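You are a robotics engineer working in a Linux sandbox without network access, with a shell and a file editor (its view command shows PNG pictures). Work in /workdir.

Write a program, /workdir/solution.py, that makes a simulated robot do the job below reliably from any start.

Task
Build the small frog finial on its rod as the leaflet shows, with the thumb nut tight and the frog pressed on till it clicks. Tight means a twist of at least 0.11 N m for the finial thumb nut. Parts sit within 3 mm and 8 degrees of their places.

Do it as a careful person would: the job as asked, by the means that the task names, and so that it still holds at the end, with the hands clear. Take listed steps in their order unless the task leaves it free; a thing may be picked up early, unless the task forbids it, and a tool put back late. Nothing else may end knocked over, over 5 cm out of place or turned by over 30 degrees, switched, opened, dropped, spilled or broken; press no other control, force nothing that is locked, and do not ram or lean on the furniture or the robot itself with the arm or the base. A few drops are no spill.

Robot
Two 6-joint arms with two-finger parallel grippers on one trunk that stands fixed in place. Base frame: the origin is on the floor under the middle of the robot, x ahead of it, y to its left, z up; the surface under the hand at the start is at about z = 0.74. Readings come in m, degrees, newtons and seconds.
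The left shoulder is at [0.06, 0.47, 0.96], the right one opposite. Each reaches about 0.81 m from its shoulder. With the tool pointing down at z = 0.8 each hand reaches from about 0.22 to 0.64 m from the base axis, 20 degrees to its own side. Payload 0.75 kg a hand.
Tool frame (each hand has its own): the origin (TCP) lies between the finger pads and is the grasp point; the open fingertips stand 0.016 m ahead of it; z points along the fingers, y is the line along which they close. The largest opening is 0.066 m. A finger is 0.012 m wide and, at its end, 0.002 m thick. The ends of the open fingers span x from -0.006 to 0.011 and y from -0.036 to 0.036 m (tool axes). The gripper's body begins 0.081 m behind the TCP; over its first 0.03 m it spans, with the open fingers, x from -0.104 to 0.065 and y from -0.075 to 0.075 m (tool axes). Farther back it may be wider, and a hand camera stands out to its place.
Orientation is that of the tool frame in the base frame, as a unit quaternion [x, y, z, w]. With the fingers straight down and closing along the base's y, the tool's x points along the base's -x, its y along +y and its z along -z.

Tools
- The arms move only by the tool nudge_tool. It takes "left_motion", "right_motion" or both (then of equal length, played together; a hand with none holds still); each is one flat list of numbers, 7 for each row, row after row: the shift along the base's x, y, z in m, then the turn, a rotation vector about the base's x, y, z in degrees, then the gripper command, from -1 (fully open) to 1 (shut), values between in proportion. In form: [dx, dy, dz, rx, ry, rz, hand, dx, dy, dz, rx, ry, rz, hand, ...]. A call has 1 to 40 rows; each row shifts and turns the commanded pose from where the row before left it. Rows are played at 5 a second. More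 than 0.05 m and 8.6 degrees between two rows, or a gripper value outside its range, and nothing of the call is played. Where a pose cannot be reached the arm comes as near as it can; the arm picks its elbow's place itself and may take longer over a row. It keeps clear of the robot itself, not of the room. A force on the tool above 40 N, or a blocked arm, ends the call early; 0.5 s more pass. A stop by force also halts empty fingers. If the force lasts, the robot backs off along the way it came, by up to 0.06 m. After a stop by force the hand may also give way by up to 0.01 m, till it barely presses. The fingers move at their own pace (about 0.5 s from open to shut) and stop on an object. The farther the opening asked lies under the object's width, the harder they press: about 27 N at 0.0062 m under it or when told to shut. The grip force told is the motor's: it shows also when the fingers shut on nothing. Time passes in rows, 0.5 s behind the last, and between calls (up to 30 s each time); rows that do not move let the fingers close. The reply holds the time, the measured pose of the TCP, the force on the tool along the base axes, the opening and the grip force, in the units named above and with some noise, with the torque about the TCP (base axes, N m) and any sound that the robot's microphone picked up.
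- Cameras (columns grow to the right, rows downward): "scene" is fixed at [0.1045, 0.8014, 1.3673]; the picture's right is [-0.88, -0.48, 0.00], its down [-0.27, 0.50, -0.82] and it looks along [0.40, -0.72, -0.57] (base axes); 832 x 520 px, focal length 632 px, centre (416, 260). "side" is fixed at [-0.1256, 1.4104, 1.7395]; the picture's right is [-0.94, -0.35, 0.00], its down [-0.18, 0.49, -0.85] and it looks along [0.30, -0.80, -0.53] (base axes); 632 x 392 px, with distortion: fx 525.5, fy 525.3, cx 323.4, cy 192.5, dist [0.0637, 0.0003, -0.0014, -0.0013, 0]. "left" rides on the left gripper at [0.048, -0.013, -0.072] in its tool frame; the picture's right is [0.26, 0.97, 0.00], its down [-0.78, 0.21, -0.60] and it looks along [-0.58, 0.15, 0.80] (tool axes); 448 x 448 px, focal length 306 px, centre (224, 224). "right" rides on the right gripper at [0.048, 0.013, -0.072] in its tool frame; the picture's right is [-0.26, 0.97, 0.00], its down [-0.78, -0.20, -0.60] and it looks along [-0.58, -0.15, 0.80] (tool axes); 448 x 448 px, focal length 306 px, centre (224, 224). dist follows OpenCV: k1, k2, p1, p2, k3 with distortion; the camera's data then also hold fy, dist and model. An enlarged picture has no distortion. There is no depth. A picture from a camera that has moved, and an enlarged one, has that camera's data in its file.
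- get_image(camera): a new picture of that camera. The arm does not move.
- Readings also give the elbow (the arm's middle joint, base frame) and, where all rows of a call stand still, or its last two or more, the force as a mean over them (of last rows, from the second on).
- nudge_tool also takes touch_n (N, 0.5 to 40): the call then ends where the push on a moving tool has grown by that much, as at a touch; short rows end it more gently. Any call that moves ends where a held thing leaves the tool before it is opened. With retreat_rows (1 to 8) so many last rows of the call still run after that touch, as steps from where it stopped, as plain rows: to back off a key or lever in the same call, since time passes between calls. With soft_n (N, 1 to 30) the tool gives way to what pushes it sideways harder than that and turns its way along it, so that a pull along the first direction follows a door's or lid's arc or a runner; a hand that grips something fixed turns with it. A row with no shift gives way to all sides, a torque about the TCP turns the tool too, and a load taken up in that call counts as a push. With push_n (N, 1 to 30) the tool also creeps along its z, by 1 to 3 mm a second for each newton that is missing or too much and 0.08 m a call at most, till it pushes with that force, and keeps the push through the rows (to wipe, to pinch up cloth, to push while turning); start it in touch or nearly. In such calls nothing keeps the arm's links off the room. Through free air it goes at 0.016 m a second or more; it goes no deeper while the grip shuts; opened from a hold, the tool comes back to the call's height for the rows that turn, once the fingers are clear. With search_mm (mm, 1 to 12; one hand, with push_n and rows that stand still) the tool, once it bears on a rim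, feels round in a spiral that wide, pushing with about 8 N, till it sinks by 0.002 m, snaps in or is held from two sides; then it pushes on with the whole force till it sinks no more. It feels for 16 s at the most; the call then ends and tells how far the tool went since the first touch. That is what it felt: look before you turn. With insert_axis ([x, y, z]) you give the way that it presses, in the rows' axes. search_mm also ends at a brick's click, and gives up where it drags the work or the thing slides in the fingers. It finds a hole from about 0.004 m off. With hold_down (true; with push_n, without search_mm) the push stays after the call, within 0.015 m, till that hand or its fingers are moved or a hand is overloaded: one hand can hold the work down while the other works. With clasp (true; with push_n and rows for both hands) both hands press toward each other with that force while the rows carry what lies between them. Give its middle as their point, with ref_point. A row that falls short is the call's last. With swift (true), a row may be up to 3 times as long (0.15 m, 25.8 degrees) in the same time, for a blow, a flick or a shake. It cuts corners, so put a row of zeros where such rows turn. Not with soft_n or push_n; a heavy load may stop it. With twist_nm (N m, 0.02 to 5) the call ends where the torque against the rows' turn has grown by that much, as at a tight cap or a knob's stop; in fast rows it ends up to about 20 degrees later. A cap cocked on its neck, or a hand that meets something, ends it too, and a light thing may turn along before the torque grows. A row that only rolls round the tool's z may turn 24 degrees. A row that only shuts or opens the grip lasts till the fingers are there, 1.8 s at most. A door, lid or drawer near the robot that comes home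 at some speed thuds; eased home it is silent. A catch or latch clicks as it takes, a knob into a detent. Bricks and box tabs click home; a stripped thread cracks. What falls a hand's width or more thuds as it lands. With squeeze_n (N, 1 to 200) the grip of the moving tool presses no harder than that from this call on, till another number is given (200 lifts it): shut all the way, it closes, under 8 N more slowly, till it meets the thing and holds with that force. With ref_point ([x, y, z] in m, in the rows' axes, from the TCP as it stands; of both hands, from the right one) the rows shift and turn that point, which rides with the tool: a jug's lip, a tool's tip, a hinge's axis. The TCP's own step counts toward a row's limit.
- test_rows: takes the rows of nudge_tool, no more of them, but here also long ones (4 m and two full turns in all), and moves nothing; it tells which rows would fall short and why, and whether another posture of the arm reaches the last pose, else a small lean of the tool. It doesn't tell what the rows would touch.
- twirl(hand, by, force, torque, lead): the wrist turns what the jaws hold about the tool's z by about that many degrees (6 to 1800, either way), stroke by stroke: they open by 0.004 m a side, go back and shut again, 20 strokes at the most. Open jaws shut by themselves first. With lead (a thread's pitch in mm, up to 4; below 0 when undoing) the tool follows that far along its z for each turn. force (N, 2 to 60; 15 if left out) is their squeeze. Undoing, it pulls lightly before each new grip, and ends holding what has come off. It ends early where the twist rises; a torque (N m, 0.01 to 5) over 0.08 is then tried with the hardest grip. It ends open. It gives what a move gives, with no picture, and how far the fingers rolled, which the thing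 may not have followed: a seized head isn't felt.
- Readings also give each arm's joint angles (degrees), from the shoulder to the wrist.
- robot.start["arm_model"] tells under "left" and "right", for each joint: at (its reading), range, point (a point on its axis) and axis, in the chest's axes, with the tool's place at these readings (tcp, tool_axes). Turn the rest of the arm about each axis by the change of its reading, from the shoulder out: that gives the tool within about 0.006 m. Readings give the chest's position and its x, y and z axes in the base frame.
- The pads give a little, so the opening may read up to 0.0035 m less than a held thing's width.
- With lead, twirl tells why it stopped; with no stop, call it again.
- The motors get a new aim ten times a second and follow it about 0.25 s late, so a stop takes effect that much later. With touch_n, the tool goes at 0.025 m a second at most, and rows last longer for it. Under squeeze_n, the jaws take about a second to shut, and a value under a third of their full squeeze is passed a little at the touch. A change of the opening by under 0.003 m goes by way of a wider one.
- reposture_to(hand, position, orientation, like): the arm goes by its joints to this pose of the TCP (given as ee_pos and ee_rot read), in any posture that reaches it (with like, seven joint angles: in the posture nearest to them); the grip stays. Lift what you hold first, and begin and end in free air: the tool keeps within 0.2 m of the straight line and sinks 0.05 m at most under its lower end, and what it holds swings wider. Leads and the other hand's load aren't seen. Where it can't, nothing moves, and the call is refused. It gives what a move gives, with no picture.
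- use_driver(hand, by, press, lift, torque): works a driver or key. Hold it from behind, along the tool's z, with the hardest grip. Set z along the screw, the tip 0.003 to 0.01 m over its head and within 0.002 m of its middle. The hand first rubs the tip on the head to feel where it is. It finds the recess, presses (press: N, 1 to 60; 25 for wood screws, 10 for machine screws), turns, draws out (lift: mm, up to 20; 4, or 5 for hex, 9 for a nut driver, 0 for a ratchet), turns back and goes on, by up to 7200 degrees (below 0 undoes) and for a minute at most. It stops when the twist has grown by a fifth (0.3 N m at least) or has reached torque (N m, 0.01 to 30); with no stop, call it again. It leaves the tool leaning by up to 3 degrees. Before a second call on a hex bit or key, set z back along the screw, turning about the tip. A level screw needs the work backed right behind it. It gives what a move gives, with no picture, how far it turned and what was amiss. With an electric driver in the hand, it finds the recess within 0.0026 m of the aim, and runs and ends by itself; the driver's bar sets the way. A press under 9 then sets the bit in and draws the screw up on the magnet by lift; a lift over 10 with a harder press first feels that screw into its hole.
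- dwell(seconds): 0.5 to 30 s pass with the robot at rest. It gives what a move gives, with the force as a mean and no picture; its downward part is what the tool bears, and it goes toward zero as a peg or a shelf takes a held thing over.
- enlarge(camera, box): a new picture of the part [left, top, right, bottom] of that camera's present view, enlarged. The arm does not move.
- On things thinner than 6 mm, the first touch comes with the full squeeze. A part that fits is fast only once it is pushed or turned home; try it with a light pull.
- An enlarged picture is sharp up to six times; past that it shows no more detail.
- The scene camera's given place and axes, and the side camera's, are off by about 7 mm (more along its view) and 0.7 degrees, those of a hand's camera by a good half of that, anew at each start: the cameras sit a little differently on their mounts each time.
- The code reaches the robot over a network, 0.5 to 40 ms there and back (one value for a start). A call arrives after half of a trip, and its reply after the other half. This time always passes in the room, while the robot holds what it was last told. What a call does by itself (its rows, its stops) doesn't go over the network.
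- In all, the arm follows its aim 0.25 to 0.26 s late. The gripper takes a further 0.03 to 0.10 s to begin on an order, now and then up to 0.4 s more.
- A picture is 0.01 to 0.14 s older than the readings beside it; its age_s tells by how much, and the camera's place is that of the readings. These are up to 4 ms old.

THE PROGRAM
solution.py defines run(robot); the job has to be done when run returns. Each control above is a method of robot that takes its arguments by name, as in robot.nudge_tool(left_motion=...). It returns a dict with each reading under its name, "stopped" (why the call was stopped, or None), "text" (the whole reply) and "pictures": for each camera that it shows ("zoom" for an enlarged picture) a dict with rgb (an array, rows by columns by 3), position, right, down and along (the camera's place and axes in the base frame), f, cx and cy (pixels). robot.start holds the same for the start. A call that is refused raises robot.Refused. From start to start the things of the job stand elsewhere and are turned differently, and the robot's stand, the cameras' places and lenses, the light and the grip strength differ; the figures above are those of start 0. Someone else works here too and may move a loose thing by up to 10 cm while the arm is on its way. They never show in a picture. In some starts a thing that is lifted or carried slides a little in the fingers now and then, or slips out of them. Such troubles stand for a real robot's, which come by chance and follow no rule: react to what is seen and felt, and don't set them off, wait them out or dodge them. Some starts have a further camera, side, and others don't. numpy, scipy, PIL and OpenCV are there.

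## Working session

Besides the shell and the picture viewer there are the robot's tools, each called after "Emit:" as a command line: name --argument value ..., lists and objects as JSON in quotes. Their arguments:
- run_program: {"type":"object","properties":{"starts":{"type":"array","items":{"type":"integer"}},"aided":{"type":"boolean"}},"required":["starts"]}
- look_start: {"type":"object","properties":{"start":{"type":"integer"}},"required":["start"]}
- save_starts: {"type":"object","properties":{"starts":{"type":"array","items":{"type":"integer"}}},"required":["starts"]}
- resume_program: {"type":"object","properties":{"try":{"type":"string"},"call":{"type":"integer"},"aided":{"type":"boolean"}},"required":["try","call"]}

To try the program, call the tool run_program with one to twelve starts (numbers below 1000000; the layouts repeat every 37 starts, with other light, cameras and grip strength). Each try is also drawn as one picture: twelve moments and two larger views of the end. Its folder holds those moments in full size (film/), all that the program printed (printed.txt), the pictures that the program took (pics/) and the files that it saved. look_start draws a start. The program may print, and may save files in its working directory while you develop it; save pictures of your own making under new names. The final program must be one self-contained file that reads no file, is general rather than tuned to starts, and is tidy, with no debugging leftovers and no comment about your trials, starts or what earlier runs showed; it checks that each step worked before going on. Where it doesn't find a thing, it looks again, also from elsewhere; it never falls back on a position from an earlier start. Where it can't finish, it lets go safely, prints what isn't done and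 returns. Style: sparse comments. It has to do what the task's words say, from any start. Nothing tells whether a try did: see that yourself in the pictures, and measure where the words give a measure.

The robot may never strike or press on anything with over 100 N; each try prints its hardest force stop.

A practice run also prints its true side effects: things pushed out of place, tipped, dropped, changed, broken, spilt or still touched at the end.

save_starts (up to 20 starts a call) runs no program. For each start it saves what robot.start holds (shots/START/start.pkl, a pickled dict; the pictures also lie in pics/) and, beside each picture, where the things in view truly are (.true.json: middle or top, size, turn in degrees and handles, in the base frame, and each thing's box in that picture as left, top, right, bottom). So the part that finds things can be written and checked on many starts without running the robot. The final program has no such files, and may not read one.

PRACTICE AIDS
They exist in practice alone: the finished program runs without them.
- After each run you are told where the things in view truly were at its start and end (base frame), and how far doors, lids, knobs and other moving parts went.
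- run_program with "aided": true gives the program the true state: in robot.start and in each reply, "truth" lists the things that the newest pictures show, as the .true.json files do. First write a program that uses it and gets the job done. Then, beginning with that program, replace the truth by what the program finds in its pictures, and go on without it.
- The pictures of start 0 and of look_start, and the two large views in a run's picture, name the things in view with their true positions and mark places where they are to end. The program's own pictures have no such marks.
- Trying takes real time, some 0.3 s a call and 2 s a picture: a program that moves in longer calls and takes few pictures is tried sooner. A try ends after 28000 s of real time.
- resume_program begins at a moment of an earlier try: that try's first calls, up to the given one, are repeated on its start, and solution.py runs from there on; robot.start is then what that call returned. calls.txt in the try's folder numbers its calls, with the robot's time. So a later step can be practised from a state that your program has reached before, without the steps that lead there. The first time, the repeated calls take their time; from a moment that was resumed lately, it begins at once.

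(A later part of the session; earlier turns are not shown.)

Emit:
run_program --starts '[0,1,2,3,4,5,6,7,8,9,10,11]' --aided true

```text
start 0: the program ran to its end; ended at 55 s after 26 calls; force stops 0; side effects: none; picture: runs/013_start0/film.png
truly, at the start (base frame, m): weighted finial foot middle [0.537, 0.032, 0.841], turned -132.0 degrees; plinth disc middle [0.565, -0.202, 0.755], turned 162.0 degrees; waisted spool middle [0.573, 0.323, 0.764], turned -171.0 degrees; bead ring middle [0.502, 0.178, 0.754], turned 36.0 degrees; flared cup middle [0.314, 0.025, 0.757], turned -160.0 degrees; finial ball middle [0.327, 0.38, 0.774], turned -106.0 degrees; neck collar middle [0.492, -0.186, 0.756], turned 155.0 degrees; lily pad middle [0.348, -0.132, 0.753], turned -163.0 degrees; finial thumb nut middle [0.48, 0.246, 0.754], turned 122.0 degrees; little frog middle [0.401, 0.003, 0.768], turned 36.0 degrees; finial project board middle [0.47, 0.065, 0.744], turned -90.0 degrees
truly, at the end (base frame, m): weighted finial foot middle [0.537, 0.032, 0.841], turned -132.0 degrees; plinth disc middle [0.565, -0.202, 0.755], turned 162.0 degrees; waisted spool middle [0.573, 0.323, 0.764], turned -171.0 degrees; bead ring middle [0.502, 0.178, 0.754], turned 36.0 degrees; flared cup middle [0.314, 0.025, 0.757], turned -160.0 degrees; finial ball middle [0.327, 0.38, 0.774], turned -106.0 degrees; neck collar middle [0.492, -0.186, 0.756], turned 155.0 degrees; lily pad middle [0.348, -0.132, 0.753], turned -163.0 degrees; finial thumb nut middle [0.48, 0.246, 0.754], turned 122.0 degrees; little frog middle [0.401, 0.003, 0.768], turned 36.0 degrees; finial project board middle [0.47, 0.065, 0.744], turned -90.0 degrees
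board [0.   0.05] [1028.07 1075.7  1203.07]
board [0. 0.] [1164.71 1212.26 1339.71]
board [0.   0.05] [ 872.68  885.55 1016.68]
board [0. 0.] [1150.71 1169.99 1319.49]
left board centre error [ 0.92  6.68 -3.04] 7
right board centre error [-3.11  4.91 -0.1 ] 7

start 1: the program ran to its end; ended at 53 s after 26 calls; force stops 0; side effects: none; picture: runs/013_start1/film.png
truly, at the start (base frame, m): weighted finial foot middle [0.58, -0.134, 0.841], turned 94.0 degrees; plinth disc middle [0.558, -0.323, 0.755], turned -168.0 degrees; waisted spool middle [0.306, 0.252, 0.764], turned -174.0 degrees; bead ring middle [0.323, -0.036, 0.754], turned -16.0 degrees; flared cup middle [0.309, -0.269, 0.757], turned 112.0 degrees; finial ball middle [0.36, 0.182, 0.774], turned -14.0 degrees; neck collar middle [0.366, -0.154, 0.756], turned 79.0 degrees; lily pad middle [0.557, 0.207, 0.753], turned -81.0 degrees; finial thumb nut middle [0.479, 0.117, 0.754], turned -132.0 degrees; little frog middle [0.424, -0.342, 0.768], turned 76.0 degrees; finial project board middle [0.463, -0.026, 0.744], turned -91.0 degrees
truly, at the end (base frame, m): weighted finial foot middle [0.58, -0.134, 0.841], turned 94.0 degrees; plinth disc middle [0.558, -0.323, 0.755], turned -168.0 degrees; waisted spool middle [0.306, 0.252, 0.764], turned -174.0 degrees; bead ring middle [0.323, -0.036, 0.754], turned -16.0 degrees; flared cup middle [0.309, -0.269, 0.757], turned 112.0 degrees; finial ball middle [0.36, 0.182, 0.774], turned -14.0 degrees; neck collar middle [0.366, -0.154, 0.756], turned 79.0 degrees; lily pad middle [0.557, 0.207, 0.753], turned -81.0 degrees; finial thumb nut middle [0.479, 0.117, 0.754], turned -132.0 degrees; little frog middle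 [0.424, -0.342, 0.768], turned 76.0 degrees; finial project board middle [0.463, -0.026, 0.744], turned -91.0 degrees
board [0. 0.] [1007.4  1013.07 1182.4 ]
board [0. 0.] [1218.88 1223.55 1393.88]
board [0. 0.] [803.96 866.65 978.96]
board [0. 0.] [1167.  1228.2 1342. ]
left board centre error [-5.03 -6.17 -0.86] 7
right board centre error [-5.41 -1.33 -2.11] 7

start 2: the program ran to its end; ended at 53 s after 26 calls; force stops 0; side effects: none; picture: runs/013_start2/film.png
truly, at the start (base frame, m): weighted finial foot middle [0.408, -0.09, 0.841], turned 176.0 degrees; plinth disc middle [0.469, -0.284, 0.755], turned -108.0 degrees; waisted spool middle [0.656, 0.126, 0.764], turned -136.0 degrees; bead ring middle [0.525, 0.238, 0.754], turned -98.0 degrees; flared cup middle [0.531, -0.041, 0.757], turned -100.0 degrees; finial ball middle [0.614, -0.051, 0.774], turned -145.0 degrees; neck collar middle [0.463, -0.2, 0.756], turned -87.0 degrees; lily pad middle [0.402, 0.066, 0.753], turned 13.0 degrees; finial thumb nut middle [0.527, -0.21, 0.754], turned 78.0 degrees; little frog middle [0.566, -0.318, 0.768], turned 125.0 degrees; finial project board middle [0.515, -0.032, 0.744], turned -90.0 degrees
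truly, at the end (base frame, m): weighted finial foot middle [0.408, -0.09, 0.841], turned 176.0 degrees; plinth disc middle [0.469, -0.284, 0.755], turned -108.0 degrees; waisted spool middle [0.656, 0.126, 0.764], turned -136.0 degrees; bead ring middle [0.525, 0.238, 0.754], turned -98.0 degrees; flared cup middle [0.531, -0.041, 0.757], turned -100.0 degrees; finial ball middle [0.614, -0.051, 0.774], turned -145.0 degrees; neck collar middle [0.463, -0.2, 0.756], turned -87.0 degrees; lily pad middle [0.402, 0.066, 0.753], turned 13.0 degrees; finial thumb nut middle [0.527, -0.21, 0.754], turned 78.0 degrees; little frog middle [0.566, -0.318, 0.768], turned 125.0 degrees; finial project board middle [0.515, -0.032, 0.744], turned -90.0 degrees
board [ 0.05 -0.05] [734.06 743.26 909.06]
board [0. 0.] [1070.95 1077.61 1245.95]
board [ 0.05 -0.05] [ 883.02  891.5  1057.92]
board [0. 0.] [1138.46 1146.11 1313.39]
left board centre error [12.3   5.9   0.07] 7
right board centre error [-3.34  7.03 -0.73] 7

start 3: the program ran to its end; ended at 53 s after 26 calls; force stops 0; side effects: none; picture: runs/013_start3/film.png
truly, at the start (base frame, m): weighted finial foot middle [0.516, -0.042, 0.841], turned -89.0 degrees; plinth disc middle [0.561, -0.267, 0.755], turned -28.0 degrees; waisted spool middle [0.425, 0.297, 0.764], turned 105.0 degrees; bead ring middle [0.609, 0.087, 0.754], turned -43.0 degrees; flared cup middle [0.307, -0.318, 0.757], turned 120.0 degrees; finial ball middle [0.408, -0.003, 0.774], turned 15.0 degrees; neck collar middle [0.594, -0.152, 0.756], turned 105.0 degrees; lily pad middle [0.321, -0.008, 0.753], turned -59.0 degrees; finial thumb nut middle [0.469, 0.145, 0.754], turned -146.0 degrees; little frog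 middle [0.442, -0.235, 0.768], turned 143.0 degrees; finial project board middle [0.466, -0.043, 0.744], turned -89.0 degrees
truly, at the end (base frame, m): weighted finial foot middle [0.516, -0.042, 0.841], turned -89.0 degrees; plinth disc middle [0.561, -0.267, 0.755], turned -28.0 degrees; waisted spool middle [0.425, 0.297, 0.764], turned 105.0 degrees; bead ring middle [0.609, 0.087, 0.754], turned -43.0 degrees; flared cup middle [0.307, -0.318, 0.757], turned 120.0 degrees; finial ball middle [0.408, -0.003, 0.774], turned 15.0 degrees; neck collar middle [0.594, -0.152, 0.756], turned 105.0 degrees; lily pad middle [0.321, -0.008, 0.753], turned -59.0 degrees; finial thumb nut middle [0.469, 0.145, 0.754], turned -146.0 degrees; little frog middle [0.442, -0.235, 0.768], turned 143.0 degrees; finial project board middle [0.466, -0.043, 0.744], turned -89.0 degrees
board [ 0.   -0.05] [ 869.49  899.62 1039.71]
board [0. 0.] [1146.64 1175.33 1318.  ]
board [ 0.   -0.05] [1012.97 1019.27 1186.8 ]
board [0. 0.] [1151.41 1156.81 1325.3 ]
left board centre error [ 3.76  4.86 -2.38] 7
right board centre error [-2.63  4.62  0.15] 7

start 4: the program ran to its end; ended at 56 s after 26 calls; force stops 0; side effects: none; picture: runs/013_start4/film.png
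truly, at the start (base frame, m): weighted finial foot middle [0.354, 0.006, 0.841], turned -85.0 degrees; plinth disc middle [0.49, 0.021, 0.755], turned 146.0 degrees; waisted spool middle [0.536, 0.154, 0.764], turned -158.0 degrees; bead ring middle [0.564, 0.292, 0.754], turned -81.0 degrees; flared cup middle [0.335, -0.208, 0.757], turned 126.0 degrees; finial ball middle [0.426, 0.277, 0.774], turned -99.0 degrees; neck collar middle [0.444, 0.114, 0.756], turned -167.0 degrees; lily pad middle [0.313, 0.212, 0.753], turned -100.0 degrees; finial thumb nut middle [0.302, 0.1, 0.754], turned -62.0 degrees; little frog middle [0.623, 0.028, 0.768], turned -112.0 degrees; finial project board middle [0.47, 0.065, 0.744], turned -90.0 degrees
truly, at the end (base frame, m): weighted finial foot middle [0.354, 0.006, 0.841], turned -85.0 degrees; plinth disc middle [0.49, 0.021, 0.755], turned 146.0 degrees; waisted spool middle [0.536, 0.154, 0.764], turned -158.0 degrees; bead ring middle [0.564, 0.292, 0.754], turned -81.0 degrees; flared cup middle [0.335, -0.208, 0.757], turned 126.0 degrees; finial ball middle [0.426, 0.277, 0.774], turned -99.0 degrees; neck collar middle [0.444, 0.114, 0.756], turned -167.0 degrees; lily pad middle [0.313, 0.212, 0.753], turned -100.0 degrees; finial thumb nut middle [0.302, 0.1, 0.754], turned -62.0 degrees; little frog middle [0.623, 0.028, 0.768], turned -112.0 degrees; finial project board middle [0.47, 0.065, 0.744], turned -90.0 degrees
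board [0.   0.05] [ 967.44  967.44 1142.44]
board [0. 0.] [1170.68 1170.68 1345.68]
board [0.   0.05] [760.56 761.99 927.73]
board [0. 0.] [1133.97 1139.54 1308.93]
left board centre error [ 2.16 -3.02 -0.41] 7
right board centre error [-6.28  0.09 -0.69] 7

start 5: the program ran to its end; ended at 54 s after 26 calls; force stops 0; side effects: none; picture: runs/013_start5/film.png
truly, at the start (base frame, m): weighted finial foot middle [0.428, 0.024, 0.841], turned -75.0 degrees; plinth disc middle [0.343, -0.165, 0.755], turned -116.0 degrees; waisted spool middle [0.3, 0.278, 0.764], turned 32.0 degrees; bead ring middle [0.58, 0.232, 0.754], turned 16.0 degrees; flared cup middle [0.513, 0.166, 0.757], turned -123.0 degrees; finial ball middle [0.467, 0.358, 0.774], turned 52.0 degrees; neck collar middle [0.498, -0.275, 0.756], turned -8.0 degrees; lily pad middle [0.487, 0.261, 0.753], turned 129.0 degrees; finial thumb nut middle [0.535, 0.35, 0.754], turned 2.0 degrees; little frog middle [0.553, 0.065, 0.768], turned -123.0 degrees; finial project board middle [0.463, 0.04, 0.744], turned -89.0 degrees
truly, at the end (base frame, m): weighted finial foot middle [0.428, 0.024, 0.841], turned -75.0 degrees; plinth disc middle [0.343, -0.165, 0.755], turned -116.0 degrees; waisted spool middle [0.3, 0.278, 0.764], turned 32.0 degrees; bead ring middle [0.58, 0.232, 0.754], turned 16.0 degrees; flared cup middle [0.513, 0.166, 0.757], turned -123.0 degrees; finial ball middle [0.467, 0.358, 0.774], turned 52.0 degrees; neck collar middle [0.498, -0.275, 0.756], turned -8.0 degrees; lily pad middle [0.487, 0.261, 0.753], turned 129.0 degrees; finial thumb nut middle [0.535, 0.35, 0.754], turned 2.0 degrees; little frog middle [0.553, 0.065, 0.768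], turned -123.0 degrees; finial project board middle [0.463, 0.04, 0.744], turned -89.0 degrees
board [0.   0.05] [ 962.89 1035.99 1137.89]
board [0. 0.] [1155.32 1226.14 1330.32]
board [0.   0.05] [ 931.02  943.17 1105.6 ]
board [0. 0.] [1191.61 1204.52 1366.3 ]
left board centre error [ 7.45  6.52 -0.86] 7
right board centre error [-7.34  6.73 -1.99] 7

start 6: the program ran to its end; ended at 55 s after 26 calls; force stops 0; side effects: none; picture: runs/013_start6/film.png
truly, at the start (base frame, m): weighted finial foot middle [0.57, 0.251, 0.841], turned -176.0 degrees; plinth disc middle [0.39, -0.277, 0.755], turned 126.0 degrees; waisted spool middle [0.611, -0.058, 0.764], turned -7.0 degrees; bead ring middle [0.509, 0.046, 0.754], turned -153.0 degrees; flared cup middle [0.544, -0.228, 0.757], turned 96.0 degrees; finial ball middle [0.324, 0.267, 0.774], turned -172.0 degrees; neck collar middle [0.427, 0.158, 0.756], turned -156.0 degrees; lily pad middle [0.314, -0.004, 0.753], turned -1.0 degrees; finial thumb nut middle [0.596, 0.117, 0.754], turned 176.0 degrees; little frog middle [0.374, -0.144, 0.768], turned -63.0 degrees; finial project board middle [0.462, -0.031, 0.744], turned -91.0 degrees; finial leaflet middle [0.779, -0.096, 0.873], turned -91.0 degrees
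truly, at the end (base frame, m): weighted finial foot middle [0.57, 0.251, 0.841], turned -176.0 degrees; plinth disc middle [0.39, -0.277, 0.755], turned 126.0 degrees; waisted spool middle [0.611, -0.058, 0.764], turned -7.0 degrees; bead ring middle [0.509, 0.046, 0.754], turned -153.0 degrees; flared cup middle [0.544, -0.228, 0.757], turned 96.0 degrees; finial ball middle [0.324, 0.267, 0.774], turned -172.0 degrees; neck collar middle [0.427, 0.158, 0.756], turned -156.0 degrees; lily pad middle [0.314, -0.004, 0.753], turned -1.0 degrees; finial thumb nut middle [0.596, 0.117, 0.754], turned 176.0 degrees; little frog middle [0.374, -0.144, 0.768], turned -63.0 degrees; finial project board middle [0.462, -0.031, 0.744], turned -91.0 degrees
board [ 0.   -0.05] [728.97 759.68 823.03]
board [0. 0.] [1153.57 1187.15 1254.54]
board [ 0.   -0.05] [1178.36 1178.64 1352.82]
board [0. 0.] [1375.12 1375.15 1549.53]
left board centre error [ 7.82  9.35 -3.6 ] 7
right board centre error [-4.85  9.05 -1.41] 7

start 7: the program ran to its end; ended at 55 s after 26 calls; force stops 0; side effects: none; picture: runs/013_start7/film.png
truly, at the start (base frame, m): weighted finial foot middle [0.562, 0.062, 0.841], turned -111.0 degrees; plinth disc middle [0.358, -0.013, 0.755], turned 120.0 degrees; waisted spool middle [0.445, -0.055, 0.764], turned 61.0 degrees; bead ring middle [0.566, 0.345, 0.754], turned 95.0 degrees; flared cup middle [0.485, -0.271, 0.757], turned 84.0 degrees; finial ball middle [0.602, 0.183, 0.774], turned 26.0 degrees; neck collar middle [0.5, -0.167, 0.756], turned -60.0 degrees; lily pad middle [0.429, 0.082, 0.753], turned 161.0 degrees; finial thumb nut middle [0.511, 0.307, 0.754], turned -101.0 degrees; little frog middle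 [0.568, -0.205, 0.768], turned 0.0 degrees; finial project board middle [0.47, 0.065, 0.744], turned -90.0 degrees; finial leaflet middle [0.776, 0.12, 0.873], turned -88.0 degrees
truly, at the end (base frame, m): weighted finial foot middle [0.562, 0.062, 0.841], turned -111.0 degrees; plinth disc middle [0.358, -0.013, 0.755], turned 120.0 degrees; waisted spool middle [0.445, -0.055, 0.764], turned 61.0 degrees; bead ring middle [0.566, 0.345, 0.754], turned 95.0 degrees; flared cup middle [0.485, -0.271, 0.757], turned 84.0 degrees; finial ball middle [0.602, 0.183, 0.774], turned 26.0 degrees; neck collar middle [0.5, -0.167, 0.756], turned -60.0 degrees; lily pad middle [0.429, 0.082, 0.753], turned 161.0 degrees; finial thumb nut middle [0.511, 0.307, 0.754], turned -101.0 degrees; little frog middle [0.568, -0.205, 0.768], turned 0.0 degrees; finial project board middle [0.47, 0.065, 0.744], turned -90.0 degrees
board [0.   0.05] [1009.99 1011.6  1184.99]
board [0. 0.] [1189.31 1190.39 1364.31]
board [0.   0.05] [772.2  799.84 946.51]
board [0. 0.] [1079.45 1108.13 1254.05]
left board centre error [-0.52 -0.95  0.89] 7
right board centre error [ 4.79 -0.3   0.34] 7

start 8: the program ran to its end; ended at 54 s after 26 calls; force stops 0; side effects: none; picture: runs/013_start8/film.png
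truly, at the start (base frame, m): weighted finial foot middle [0.54, -0.017, 0.841], turned -106.0 degrees; plinth disc middle [0.344, -0.016, 0.755], turned -41.0 degrees; waisted spool middle [0.445, 0.097, 0.764], turned 154.0 degrees; bead ring middle [0.52, 0.299, 0.754], turned -79.0 degrees; flared cup middle [0.318, -0.133, 0.757], turned -1.0 degrees; finial ball middle [0.539, 0.205, 0.774], turned 15.0 degrees; neck collar middle [0.607, -0.207, 0.756], turned 26.0 degrees; lily pad middle [0.373, 0.311, 0.753], turned 103.0 degrees; finial thumb nut middle [0.3, 0.207, 0.754], turned -41.0 degrees; little frog middle [0.459, -0.206, 0.768], turned 37.0 degrees; finial project board middle [0.459, -0.011, 0.744], turned -91.0 degrees
truly, at the end (base frame, m): weighted finial foot middle [0.54, -0.017, 0.841], turned -106.0 degrees; plinth disc middle [0.344, -0.016, 0.755], turned -41.0 degrees; waisted spool middle [0.445, 0.097, 0.764], turned 154.0 degrees; bead ring middle [0.52, 0.299, 0.754], turned -79.0 degrees; flared cup middle [0.318, -0.133, 0.757], turned -1.0 degrees; finial ball middle [0.539, 0.205, 0.774], turned 15.0 degrees; neck collar middle [0.607, -0.207, 0.756], turned 26.0 degrees; lily pad middle [0.373, 0.311, 0.753], turned 103.0 degrees; finial thumb nut middle [0.3, 0.207, 0.754], turned -41.0 degrees; little frog middle [0.459, -0.206, 0.768], turned 37.0 degrees; finial project board middle [0.459, -0.011, 0.744], turned -91.0 degrees
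board [0. 0.] [ 842.55  914.92 1013.53]
board [0. 0.] [1114.16 1189.97 1286.23]
board [0. 0.] [ 956.51  984.72 1131.51]
board [0. 0.] [1164.72 1181.38 1339.72]
left board centre error [-1.76 -9.09 -2.78] 7
right board centre error [ 9.38 -8.35  2.25] 7

start 9: the program ran to its end; ended at 57 s after 26 calls; force stops 0; side effects: none; picture: runs/013_start9/film.png
truly, at the start (base frame, m): weighted finial foot middle [0.478, 0.046, 0.841], turned 47.0 degrees; plinth disc middle [0.506, -0.231, 0.755], turned -41.0 degrees; waisted spool middle [0.429, 0.175, 0.764], turned -174.0 degrees; bead ring middle [0.361, 0.155, 0.754], turned 93.0 degrees; flared cup middle [0.481, -0.105, 0.757], turned -111.0 degrees; finial ball middle [0.28, 0.174, 0.774], turned -126.0 degrees; neck collar middle [0.363, 0.087, 0.756], turned -103.0 degrees; lily pad middle [0.28, 0.002, 0.753], turned -95.0 degrees; finial thumb nut middle [0.336, 0.329, 0.754], turned 162.0 degrees; little frog middle [0.42, -0.222, 0.768], turned -37.0 degrees; finial project board middle [0.414, 0.046, 0.744], turned -89.0 degrees; finial leaflet middle [0.719, 0.118, 0.873], turned -90.0 degrees
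truly, at the end (base frame, m): weighted finial foot middle [0.478, 0.046, 0.841], turned 47.0 degrees; plinth disc middle [0.506, -0.231, 0.755], turned -41.0 degrees; waisted spool middle [0.429, 0.175, 0.764], turned -174.0 degrees; bead ring middle [0.361, 0.155, 0.754], turned 93.0 degrees; flared cup middle [0.481, -0.105, 0.757], turned -111.0 degrees; finial ball middle [0.28, 0.174, 0.774], turned -126.0 degrees; neck collar middle [0.363, 0.087, 0.756], turned -103.0 degrees; lily pad middle [0.28, 0.002, 0.753], turned -95.0 degrees; finial thumb nut middle [0.336, 0.329, 0.754], turned 162.0 degrees; little frog middle [0.42, -0.222, 0.768], turned -37.0 degrees; finial project board middle [0.414, 0.046, 0.744], turned -89.0 degrees
board [-0.05  0.05] [ 972.52  973.86 1146.52]
board [0. 0.] [1133.78 1134.78 1308.78]
board [-0.05  0.05] [823.73 824.31 998.73]
board [0. 0.] [1037.66 1038.32 1212.66]
left board centre error [ 3.05  2.17 -1.49] 7
right board centre error [-1.49  0.73 -1.21] 7

start 10: the program ran to its end; ended at 52 s after 26 calls; force stops 0; side effects: none; picture: runs/013_start10/film.png
truly, at the start (base frame, m): weighted finial foot middle [0.319, -0.122, 0.841], turned -93.0 degrees; plinth disc middle [0.296, -0.331, 0.755], turned 21.0 degrees; waisted spool middle [0.459, 0.227, 0.764], turned 127.0 degrees; bead ring middle [0.441, -0.154, 0.754], turned 145.0 degrees; flared cup middle [0.575, -0.276, 0.757], turned 172.0 degrees; finial ball middle [0.424, -0.015, 0.774], turned 11.0 degrees; neck collar middle [0.314, -0.228, 0.756], turned 175.0 degrees; lily pad middle [0.313, -0.004, 0.753], turned 30.0 degrees; finial thumb nut middle [0.371, 0.067, 0.754], turned -179.0 degrees; little frog middle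 [0.54, -0.168, 0.768], turned -166.0 degrees; finial project board middle [0.42, -0.085, 0.744], turned -90.0 degrees; finial leaflet middle [0.715, -0.071, 0.873], turned -91.0 degrees
truly, at the end (base frame, m): weighted finial foot middle [0.319, -0.122, 0.841], turned -93.0 degrees; plinth disc middle [0.296, -0.331, 0.755], turned 21.0 degrees; waisted spool middle [0.459, 0.227, 0.764], turned 127.0 degrees; bead ring middle [0.441, -0.154, 0.754], turned 145.0 degrees; flared cup middle [0.575, -0.276, 0.757], turned 172.0 degrees; finial ball middle [0.424, -0.015, 0.774], turned 11.0 degrees; neck collar middle [0.314, -0.228, 0.756], turned 175.0 degrees; lily pad middle [0.313, -0.004, 0.753], turned 30.0 degrees; finial thumb nut middle [0.371, 0.067, 0.754], turned -179.0 degrees; little frog middle [0.54, -0.168, 0.768], turned -166.0 degrees; finial project board middle [0.42, -0.085, 0.744], turned -90.0 degrees
board [-0.05 -0.1 ] [691.46 709.78 816.9 ]
board [0. 0.] [1123.05 1152.43 1282.69]
board [ 0.  -0.1] [1123.26 1130.59 1282.53]
board [0. 0.] [1145.76 1153.42 1320.76]
left board centre error [ 9.68  0.05 -2.16] 6
right board centre error [-3.44 -1.21 -0.44] 7

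start 11: the program ran to its end; ended at 54 s after 26 calls; force stops 0; side effects: none; picture: runs/013_start11/film.png
truly, at the start (base frame, m): weighted finial foot middle [0.502, -0.006, 0.841], turned 150.0 degrees; plinth disc middle [0.516, -0.252, 0.755], turned 85.0 degrees; waisted spool middle [0.269, 0.158, 0.764], turned -25.0 degrees; bead ring middle [0.385, 0.0, 0.754], turned -2.0 degrees; flared cup middle [0.326, -0.13, 0.757], turned -128.0 degrees; finial ball middle [0.439, 0.213, 0.774], turned 166.0 degrees; neck collar middle [0.307, -0.239, 0.756], turned 6.0 degrees; lily pad middle [0.314, 0.036, 0.753], turned 166.0 degrees; finial thumb nut middle [0.299, 0.292, 0.754], turned 95.0 degrees; little frog middle [0.315, -0.054, 0.768], turned 42.0 degrees; finial project board middle [0.417, 0.007, 0.744], turned -90.0 degrees
truly, at the end (base frame, m): weighted finial foot middle [0.502, -0.006, 0.841], turned 150.0 degrees; plinth disc middle [0.516, -0.252, 0.755], turned 85.0 degrees; waisted spool middle [0.269, 0.158, 0.764], turned -25.0 degrees; bead ring middle [0.385, 0.0, 0.754], turned -2.0 degrees; flared cup middle [0.326, -0.13, 0.757], turned -128.0 degrees; finial ball middle [0.439, 0.213, 0.774], turned 166.0 degrees; neck collar middle [0.307, -0.239, 0.756], turned 6.0 degrees; lily pad middle [0.314, 0.036, 0.753], turned 166.0 degrees; finial thumb nut middle [0.299, 0.292, 0.754], turned 95.0 degrees; little frog middle [0.315, -0.054, 0.768], turned 42.0 degrees; finial project board middle [0.417, 0.007, 0.744], turned -90.0 degrees
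board [-0.05  0.  ] [ 877.07  906.02 1019.01]
board [0. 0.] [1000.37 1005.61 1175.19]
board [-0.05  0.  ] [ 866.51  869.93 1039.65]
board [0. 0.] [1133.69 1135.59 1307.76]
left board centre error [ 5.75  7.3  -1.14] 7
right board centre error [-7.19  9.18 -0.27] 7
```

```bash
cd /workdir; ls; ls src dev tmp runs; wc -l src/*.py
```

```text
__pycache__
dev
pics
runs
shots
solution.py
src
start0
tmp
dev:
b.sh
base.py
common.py
kv.py
ld.py
mont.py
surv.py

runs:
002_start0
003_start0
004_start8
005_start15
006_start8
007_start15
008_start10
009_start3
010_start3
011_start2
012_start2
013_start0
013_start1
013_start10
013_start11
013_start2
013_start3
013_start4
013_start5
013_start6
013_start7
013_start8
013_start9

src:
a_cam.py
b_grid.py
c_kin.py
d_arm.py
e_fingers.py
f_parts.py
g_fit.py
h_room.py
i_find.py
j_job.py

tmp:
a.png
b.png
cal.pkl
cal.py
cal2.py
col.py
fc.pkl
fh.pkl
fing.py
fm.pkl
frog1.py
frog2.py
frog3.py
frog4.py
g.py
k.py
ov.py
ov2.py
prof.py
rid.py
sc0.png
sc12.png
sc16.png
sc4.png
sc8.png
t1.py
t2.py
t3.py
t4.py
t5.py
t6.py
v.py
   93 src/a_cam.py
  103 src/b_grid.py
   41 src/c_kin.py
  181 src/d_arm.py
   45 src/e_fingers.py
  129 src/f_parts.py
   63 src/g_fit.py
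   70 src/h_room.py
   23 src/i_find.py
  192 src/j_job.py
  940 total
```

```bash
cd /workdir; cat src/a_cam.py src/b_grid.py src/c_kin.py
```

```text
import itertools

import cv2
import numpy as np
from numpy.linalg import inv, norm
from scipy.optimize import least_squares
from scipy.spatial.transform import Rotation

UP = np.array([0.0, 0.0, 1.0])
BOARD_Z = 0.749
BOARD_HALF = np.array([0.175, 0.35])
CELL = 0.05
GRID_PHASE = np.array([0.0, 0.025])


def turn(vector):
    return cv2.Rodrigues(np.asarray(vector, float))[0]


def turn_of(matrix):
    return Rotation.from_matrix(matrix).as_rotvec()


def unit(v):
    return v / (norm(v, axis=-1, keepdims=True) + 1e-12)


def pose(position, rotation=np.eye(3)):
    T = np.eye(4)
    T[:3, :3], T[:3, 3] = rotation, position
    return T


def apply(T, points):
    return np.asarray(points) @ T[:3, :3].T + T[:3, 3]


def moved(T, x):
    return pose(T[:3, 3] + x[:3], turn(x[3:]) @ T[:3, :3])


def raised(T, height):
    return pose(T[:3, 3] + height * UP, T[:3, :3])


def difference(A, B):
    return np.r_[A[:3, 3] - B[:3, 3], turn_of(A[:3, :3] @ B[:3, :3].T)]


def wrap(x, period):
    return (x + period / 2) % period - period / 2


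def sample(image, uv):
    uv = np.asarray(uv, np.float32) - 0.5
    flat = uv.reshape(-1, 2)
    wide = np.resize(flat, (len(flat) // 1000 + 1, 1000, 2))
    out = cv2.remap(image, wide, None, cv2.INTER_LINEAR, borderMode=cv2.BORDER_REPLICATE)
    return out.reshape(-1, *image.shape[2:])[:len(flat)].reshape(uv.shape[:-1] + image.shape[2:])


class View:
    """A picture with its camera; T is the camera's pose, read at first and later corrected."""

    def __init__(self, picture):
        self.rgb = np.asarray(picture["rgb"], np.float32)
        self.logs = np.log(self.rgb + 8)
        self.soft = cv2.GaussianBlur(self.logs, (0, 0), 1.0) @ CONTRAST
        self.f = float(picture["f"])
        self.c = np.array([picture["cx"], picture["cy"]], float)
        u, _, vt = np.linalg.svd(np.array([picture[k] for k in ("right", "down", "along")], float).T)
        self.read = pose(picture["position"], u @ vt)
        self.T = self.read.copy()
        self.size = np.array(self.rgb.shape[1::-1])
        self.covers = []

    def project(self, points, T=None):
        T = self.T if T is None else T
        p = (np.asarray(points) - T[:3, 3]) @ T[:3, :3]
        return self.c + self.f * p[..., :2] / np.maximum(p[..., 2:], 1e-4)

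    def rays(self, uv, T=None):
        T = self.T if T is None else T
        xy = (np.asarray(uv, float) - self.c) / self.f
        return np.concatenate([xy, np.ones_like(xy[..., :1])], -1) @ T[:3, :3].T

    def on_level(self, uv, z, T=None):
        T = self.T if T is None else T
        d = self.rays(uv, T)
        return T[:3, 3] + d * (z - T[2, 3]) / np.minimum(d[..., 2:], -1e-3)

    def inside(self, uv, margin=0):
        return np.all((uv > margin) & (uv < self.size - margin), -1)


def tint(logs):
    return logs - logs.mean(-1, keepdims=True)


def board_colour(view):
    """Log colour of the board's grey in this picture, or None where too little of it shows."""
    uv = np.mgrid[2:view.size[0]:4, 2:view.size[1]:4].reshape(2, -1).T
    p = view.on_level(uv, BOARD_Z)
    logs = sample(view.logs, uv[np.all(np.abs(p[:, :2]) < BOARD_HALF - 0.02, 1)])
    logs = logs[(logs.mean(1) > np.log(55)) & (np.ptp(logs, axis=1) < 0.55)]
    if len(logs) < 150:
        return None
    t = tint(logs[::len(logs) // 500 + 1])
    crowd = (norm(t[:, None] - t, axis=2) < 0.04).sum(1) * np.where(t[:, 0] - t[:, 2] > 0.2, 0.1, 1)
    return np.median(logs[norm(tint(logs) - t[crowd.argmax()], axis=1) < 0.06], 0)


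def ridge_points(view, margin):
    """Points and directions of thin bright lines on an even grey ground."""
    grey = cv2.GaussianBlur(view.logs.mean(2), (0, 0), 1.1)
    gy, gx = np.gradient(grey)
    gxy, gxx = np.gradient(gx)
    gyy = np.gradient(gy, axis=0)
    bend = (gxx + gyy) / 2 - np.hypot((gxx - gyy) / 2, gxy)
    angle = 0.5 * np.arctan2(-2 * gxy, gyy - gxx)
    nx, ny = np.cos(angle), np.sin(angle)
    shift = (gx * nx + gy * ny) / np.maximum(-bend, 1e-6)
    v, u = np.nonzero((bend < -0.003) & (np.abs(shift) < 0.55))
    n = np.c_[nx[v, u], ny[v, u]]
    uv = np.c_[u, v] + 0.5 + shift[v, u, None] * n
    soft = cv2.GaussianBlur(view.logs, (0, 0), 1.0)
    a, b, a2, b2 = (sample(soft, uv + k * n) for k in (3.5, -3.5, 6, -6))
    side = (a + b) / 2
    rise = sample(soft, uv).mean(1) - side.mean(1)
    uneven = np.max([np.abs(p - q).mean(1) for p, q in ((a, b), (a, a2), (b, b2))], 0)
    good = ((rise > 0.012) & (rise < 0.3) & (uneven < 0.02 + 0.5 * rise) & (side.mean(1) > np.log(45))
            & (norm(tint(side - view.grey), axis=1) < 0.13) & view.inside(uv, 4)
            & np.all(np.abs(view.on_level(uv, BOARD_Z)[:, :2]) < BOARD_HALF + margin, 1))
    return uv[good], n[good] @ [[0, 1], [-1, 0]]


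def grid_lines(view, uv, along, T, slack):
    """For each ridge point, the board axis across its line, or -1."""
    p = view.on_level(uv, BOARD_Z, T)
    d = unit(view.on_level(uv + along, BOARD_Z, T) - p)
    near = norm(p - T[:3, 3], axis=1) < 3.6 * (T[2, 3] - BOARD_Z)
    return np.where(near & (np.abs(d[:, :2]).min(1) < slack), np.abs(d[:, :2]).argmin(1), -1)


def search_grid(view, uv, along, span):
    """The camera pose near view.T under which the ridge points repeat best with the grid's pitch."""
    axis = grid_lines(view, uv, along, view.T, 0.3)
    sets = [view.rays(uv[axis == k]) for k in (0, 1)]
    sets = [s[::len(s) // 300 + 1] for s in sets]
    if min(map(len, sets)) < 15:
        return None
    steps = np.radians(np.arange(-span, span + 0.1, 1.5))
    turns = np.array([turn(w) for w in itertools.product(steps, repeat=3)]).astype(np.float32)
    heights = (view.T[2, 3] - BOARD_Z + np.arange(-3, 3.1, 0.75) * (0.002 + span / 1500)).astype(np.float32)
    waves = []
    for k, rays in enumerate(sets):
        rays = rays.T.astype(np.float32)
        slope = turns[:, k] @ rays / np.maximum(-turns[:, 2] @ rays, 0.05)
        phase = slope[:, None] * (heights[:, None] * np.float32(2 * np.pi / CELL))
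        waves.append(np.cos(phase).mean(2) + 1j * np.sin(phase).mean(2))
    i, j = np.unravel_index(np.argmax(np.abs(waves[0]) + np.abs(waves[1])), waves[0].shape)
    T = pose(view.T[:3, 3], turns[i] @ view.T[:3, :3])
    T[2, 3] = BOARD_Z + heights[j]
    for k in (0, 1):
        T[k, 3] += wrap(GRID_PHASE[k] - np.angle(waves[k][i, j]) * CELL / (2 * np.pi) - T[k, 3], CELL)
    return T


def fit_grid(view, span):
    """The camera's pose over the board's printed grid, with its 6 x 6 information; None if unclear."""
    uv, along = ridge_points(view, 0.15 if span > 3 else 0.0)
    T = search_grid(view, uv, along, span) if len(uv) > 60 else None
    if T is None:
        return None
    prior = np.diag(1 / np.r_[[0.01] * 3, [0.05] * 3] ** 2)
    for scale in (5, 4, 3, 2, 1.5, 1, 0.7, 0.6, 0.5, 0.5):
        axis = grid_lines(view, uv, along, T, 0.25)
        q, k = uv[axis >= 0], axis[axis >= 0]
        row = np.arange(len(q))

        def across(points, camera):
            return view.on_level(points, BOARD_Z, camera)[row, k] - GRID_PHASE[k]

        x = across(q, T)
        pixel = np.hypot(across(q + [1, 0], T) - x, across(q + [0, 1], T) - x)
        r = wrap(x, CELL) / pixel
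        J = np.array([(across(q, moved(T, e)) - x) / 1e-5 / pixel for e in np.eye(6) * 1e-5]).T
        w = np.clip(1 - (r / (2.5 * scale)) ** 2, 0, 1) ** 2
        info = J.T @ (J * w[:, None])
        T = moved(T, -np.linalg.solve(info + prior, J.T @ (w * r)))
    lines = [np.unique(np.round(x[(w > 0.5) & (k == a)] / CELL), return_counts=True)[1] for a in (0, 1)]
    counts = [int((n >= 15).sum()) for n in lines]
    view.grid = counts, round(float(w.sum())), round(float(w.mean()), 2)
    if min(counts) < 2 or sum(counts) < 5 or w.mean() < 0.55:
        return None
    return T, info


SIDE = {"left": 1, "right": -1}
UPPER, KINK, FORE, HAND = 0.3059, np.arctan(0.2), 0.3, 0.2
LIMITS = np.radians([[-170, -98, 28, -170, 14, -168], [170, 66, 172, 170, 121, 168]])


def about(axis, angle):
    return turn(np.eye(3)[axis] * angle)


def tool_axes(heading, tilt=0.0, roll=0.0):
    """Fingers down, then leant forward by tilt towards heading, and rolled about themselves."""
    return about(2, heading) @ about(1, np.pi - tilt) @ about(2, roll)


class Kinematics:
    """Joints: waist, shoulder, elbow, forearm roll, wrist pitch, wrist roll."""

    def __init__(self, shoulder):
        self.shoulder = np.asarray(shoulder, float)

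    def forward(self, q):
        waist = about(2, q[0])
        fore = waist @ about(1, q[1] + q[2])
        R = fore @ about(2, q[3]) @ about(1, q[4]) @ about(2, q[5])
        elbow = self.shoulder + UPPER * (waist @ about(1, q[1] + KINK))[:, 2]
        return pose(elbow + FORE * fore[:, 2] + HAND * R[:, 2], R)

    def joints(self, T):
        d = T[:3, 3] - HAND * T[:3, 2] - self.shoulder
        span = norm(d)
        bend = np.arccos(np.clip((span ** 2 - UPPER ** 2 - FORE ** 2) / (2 * UPPER * FORE), -1, 1))
        upper = np.arctan2(np.hypot(*d[:2]), d[2]) - np.arctan2(FORE * np.sin(bend), UPPER + FORE * np.cos(bend))
        waist = np.arctan2(d[1], d[0])
        W = (about(2, waist) @ about(1, upper + bend)).T @ T[:3, :3]
        wrist = np.arctan2(W[1, 2], W[0, 2]), np.arccos(np.clip(W[2, 2], -1, 1)), np.arctan2(W[2, 1], -W[2, 0])
        return np.array([waist, upper - KINK, bend + KINK, *wrist])

    def heading(self, point):
        return np.arctan2(point[1] - self.shoulder[1], point[0] - self.shoulder[0])
```

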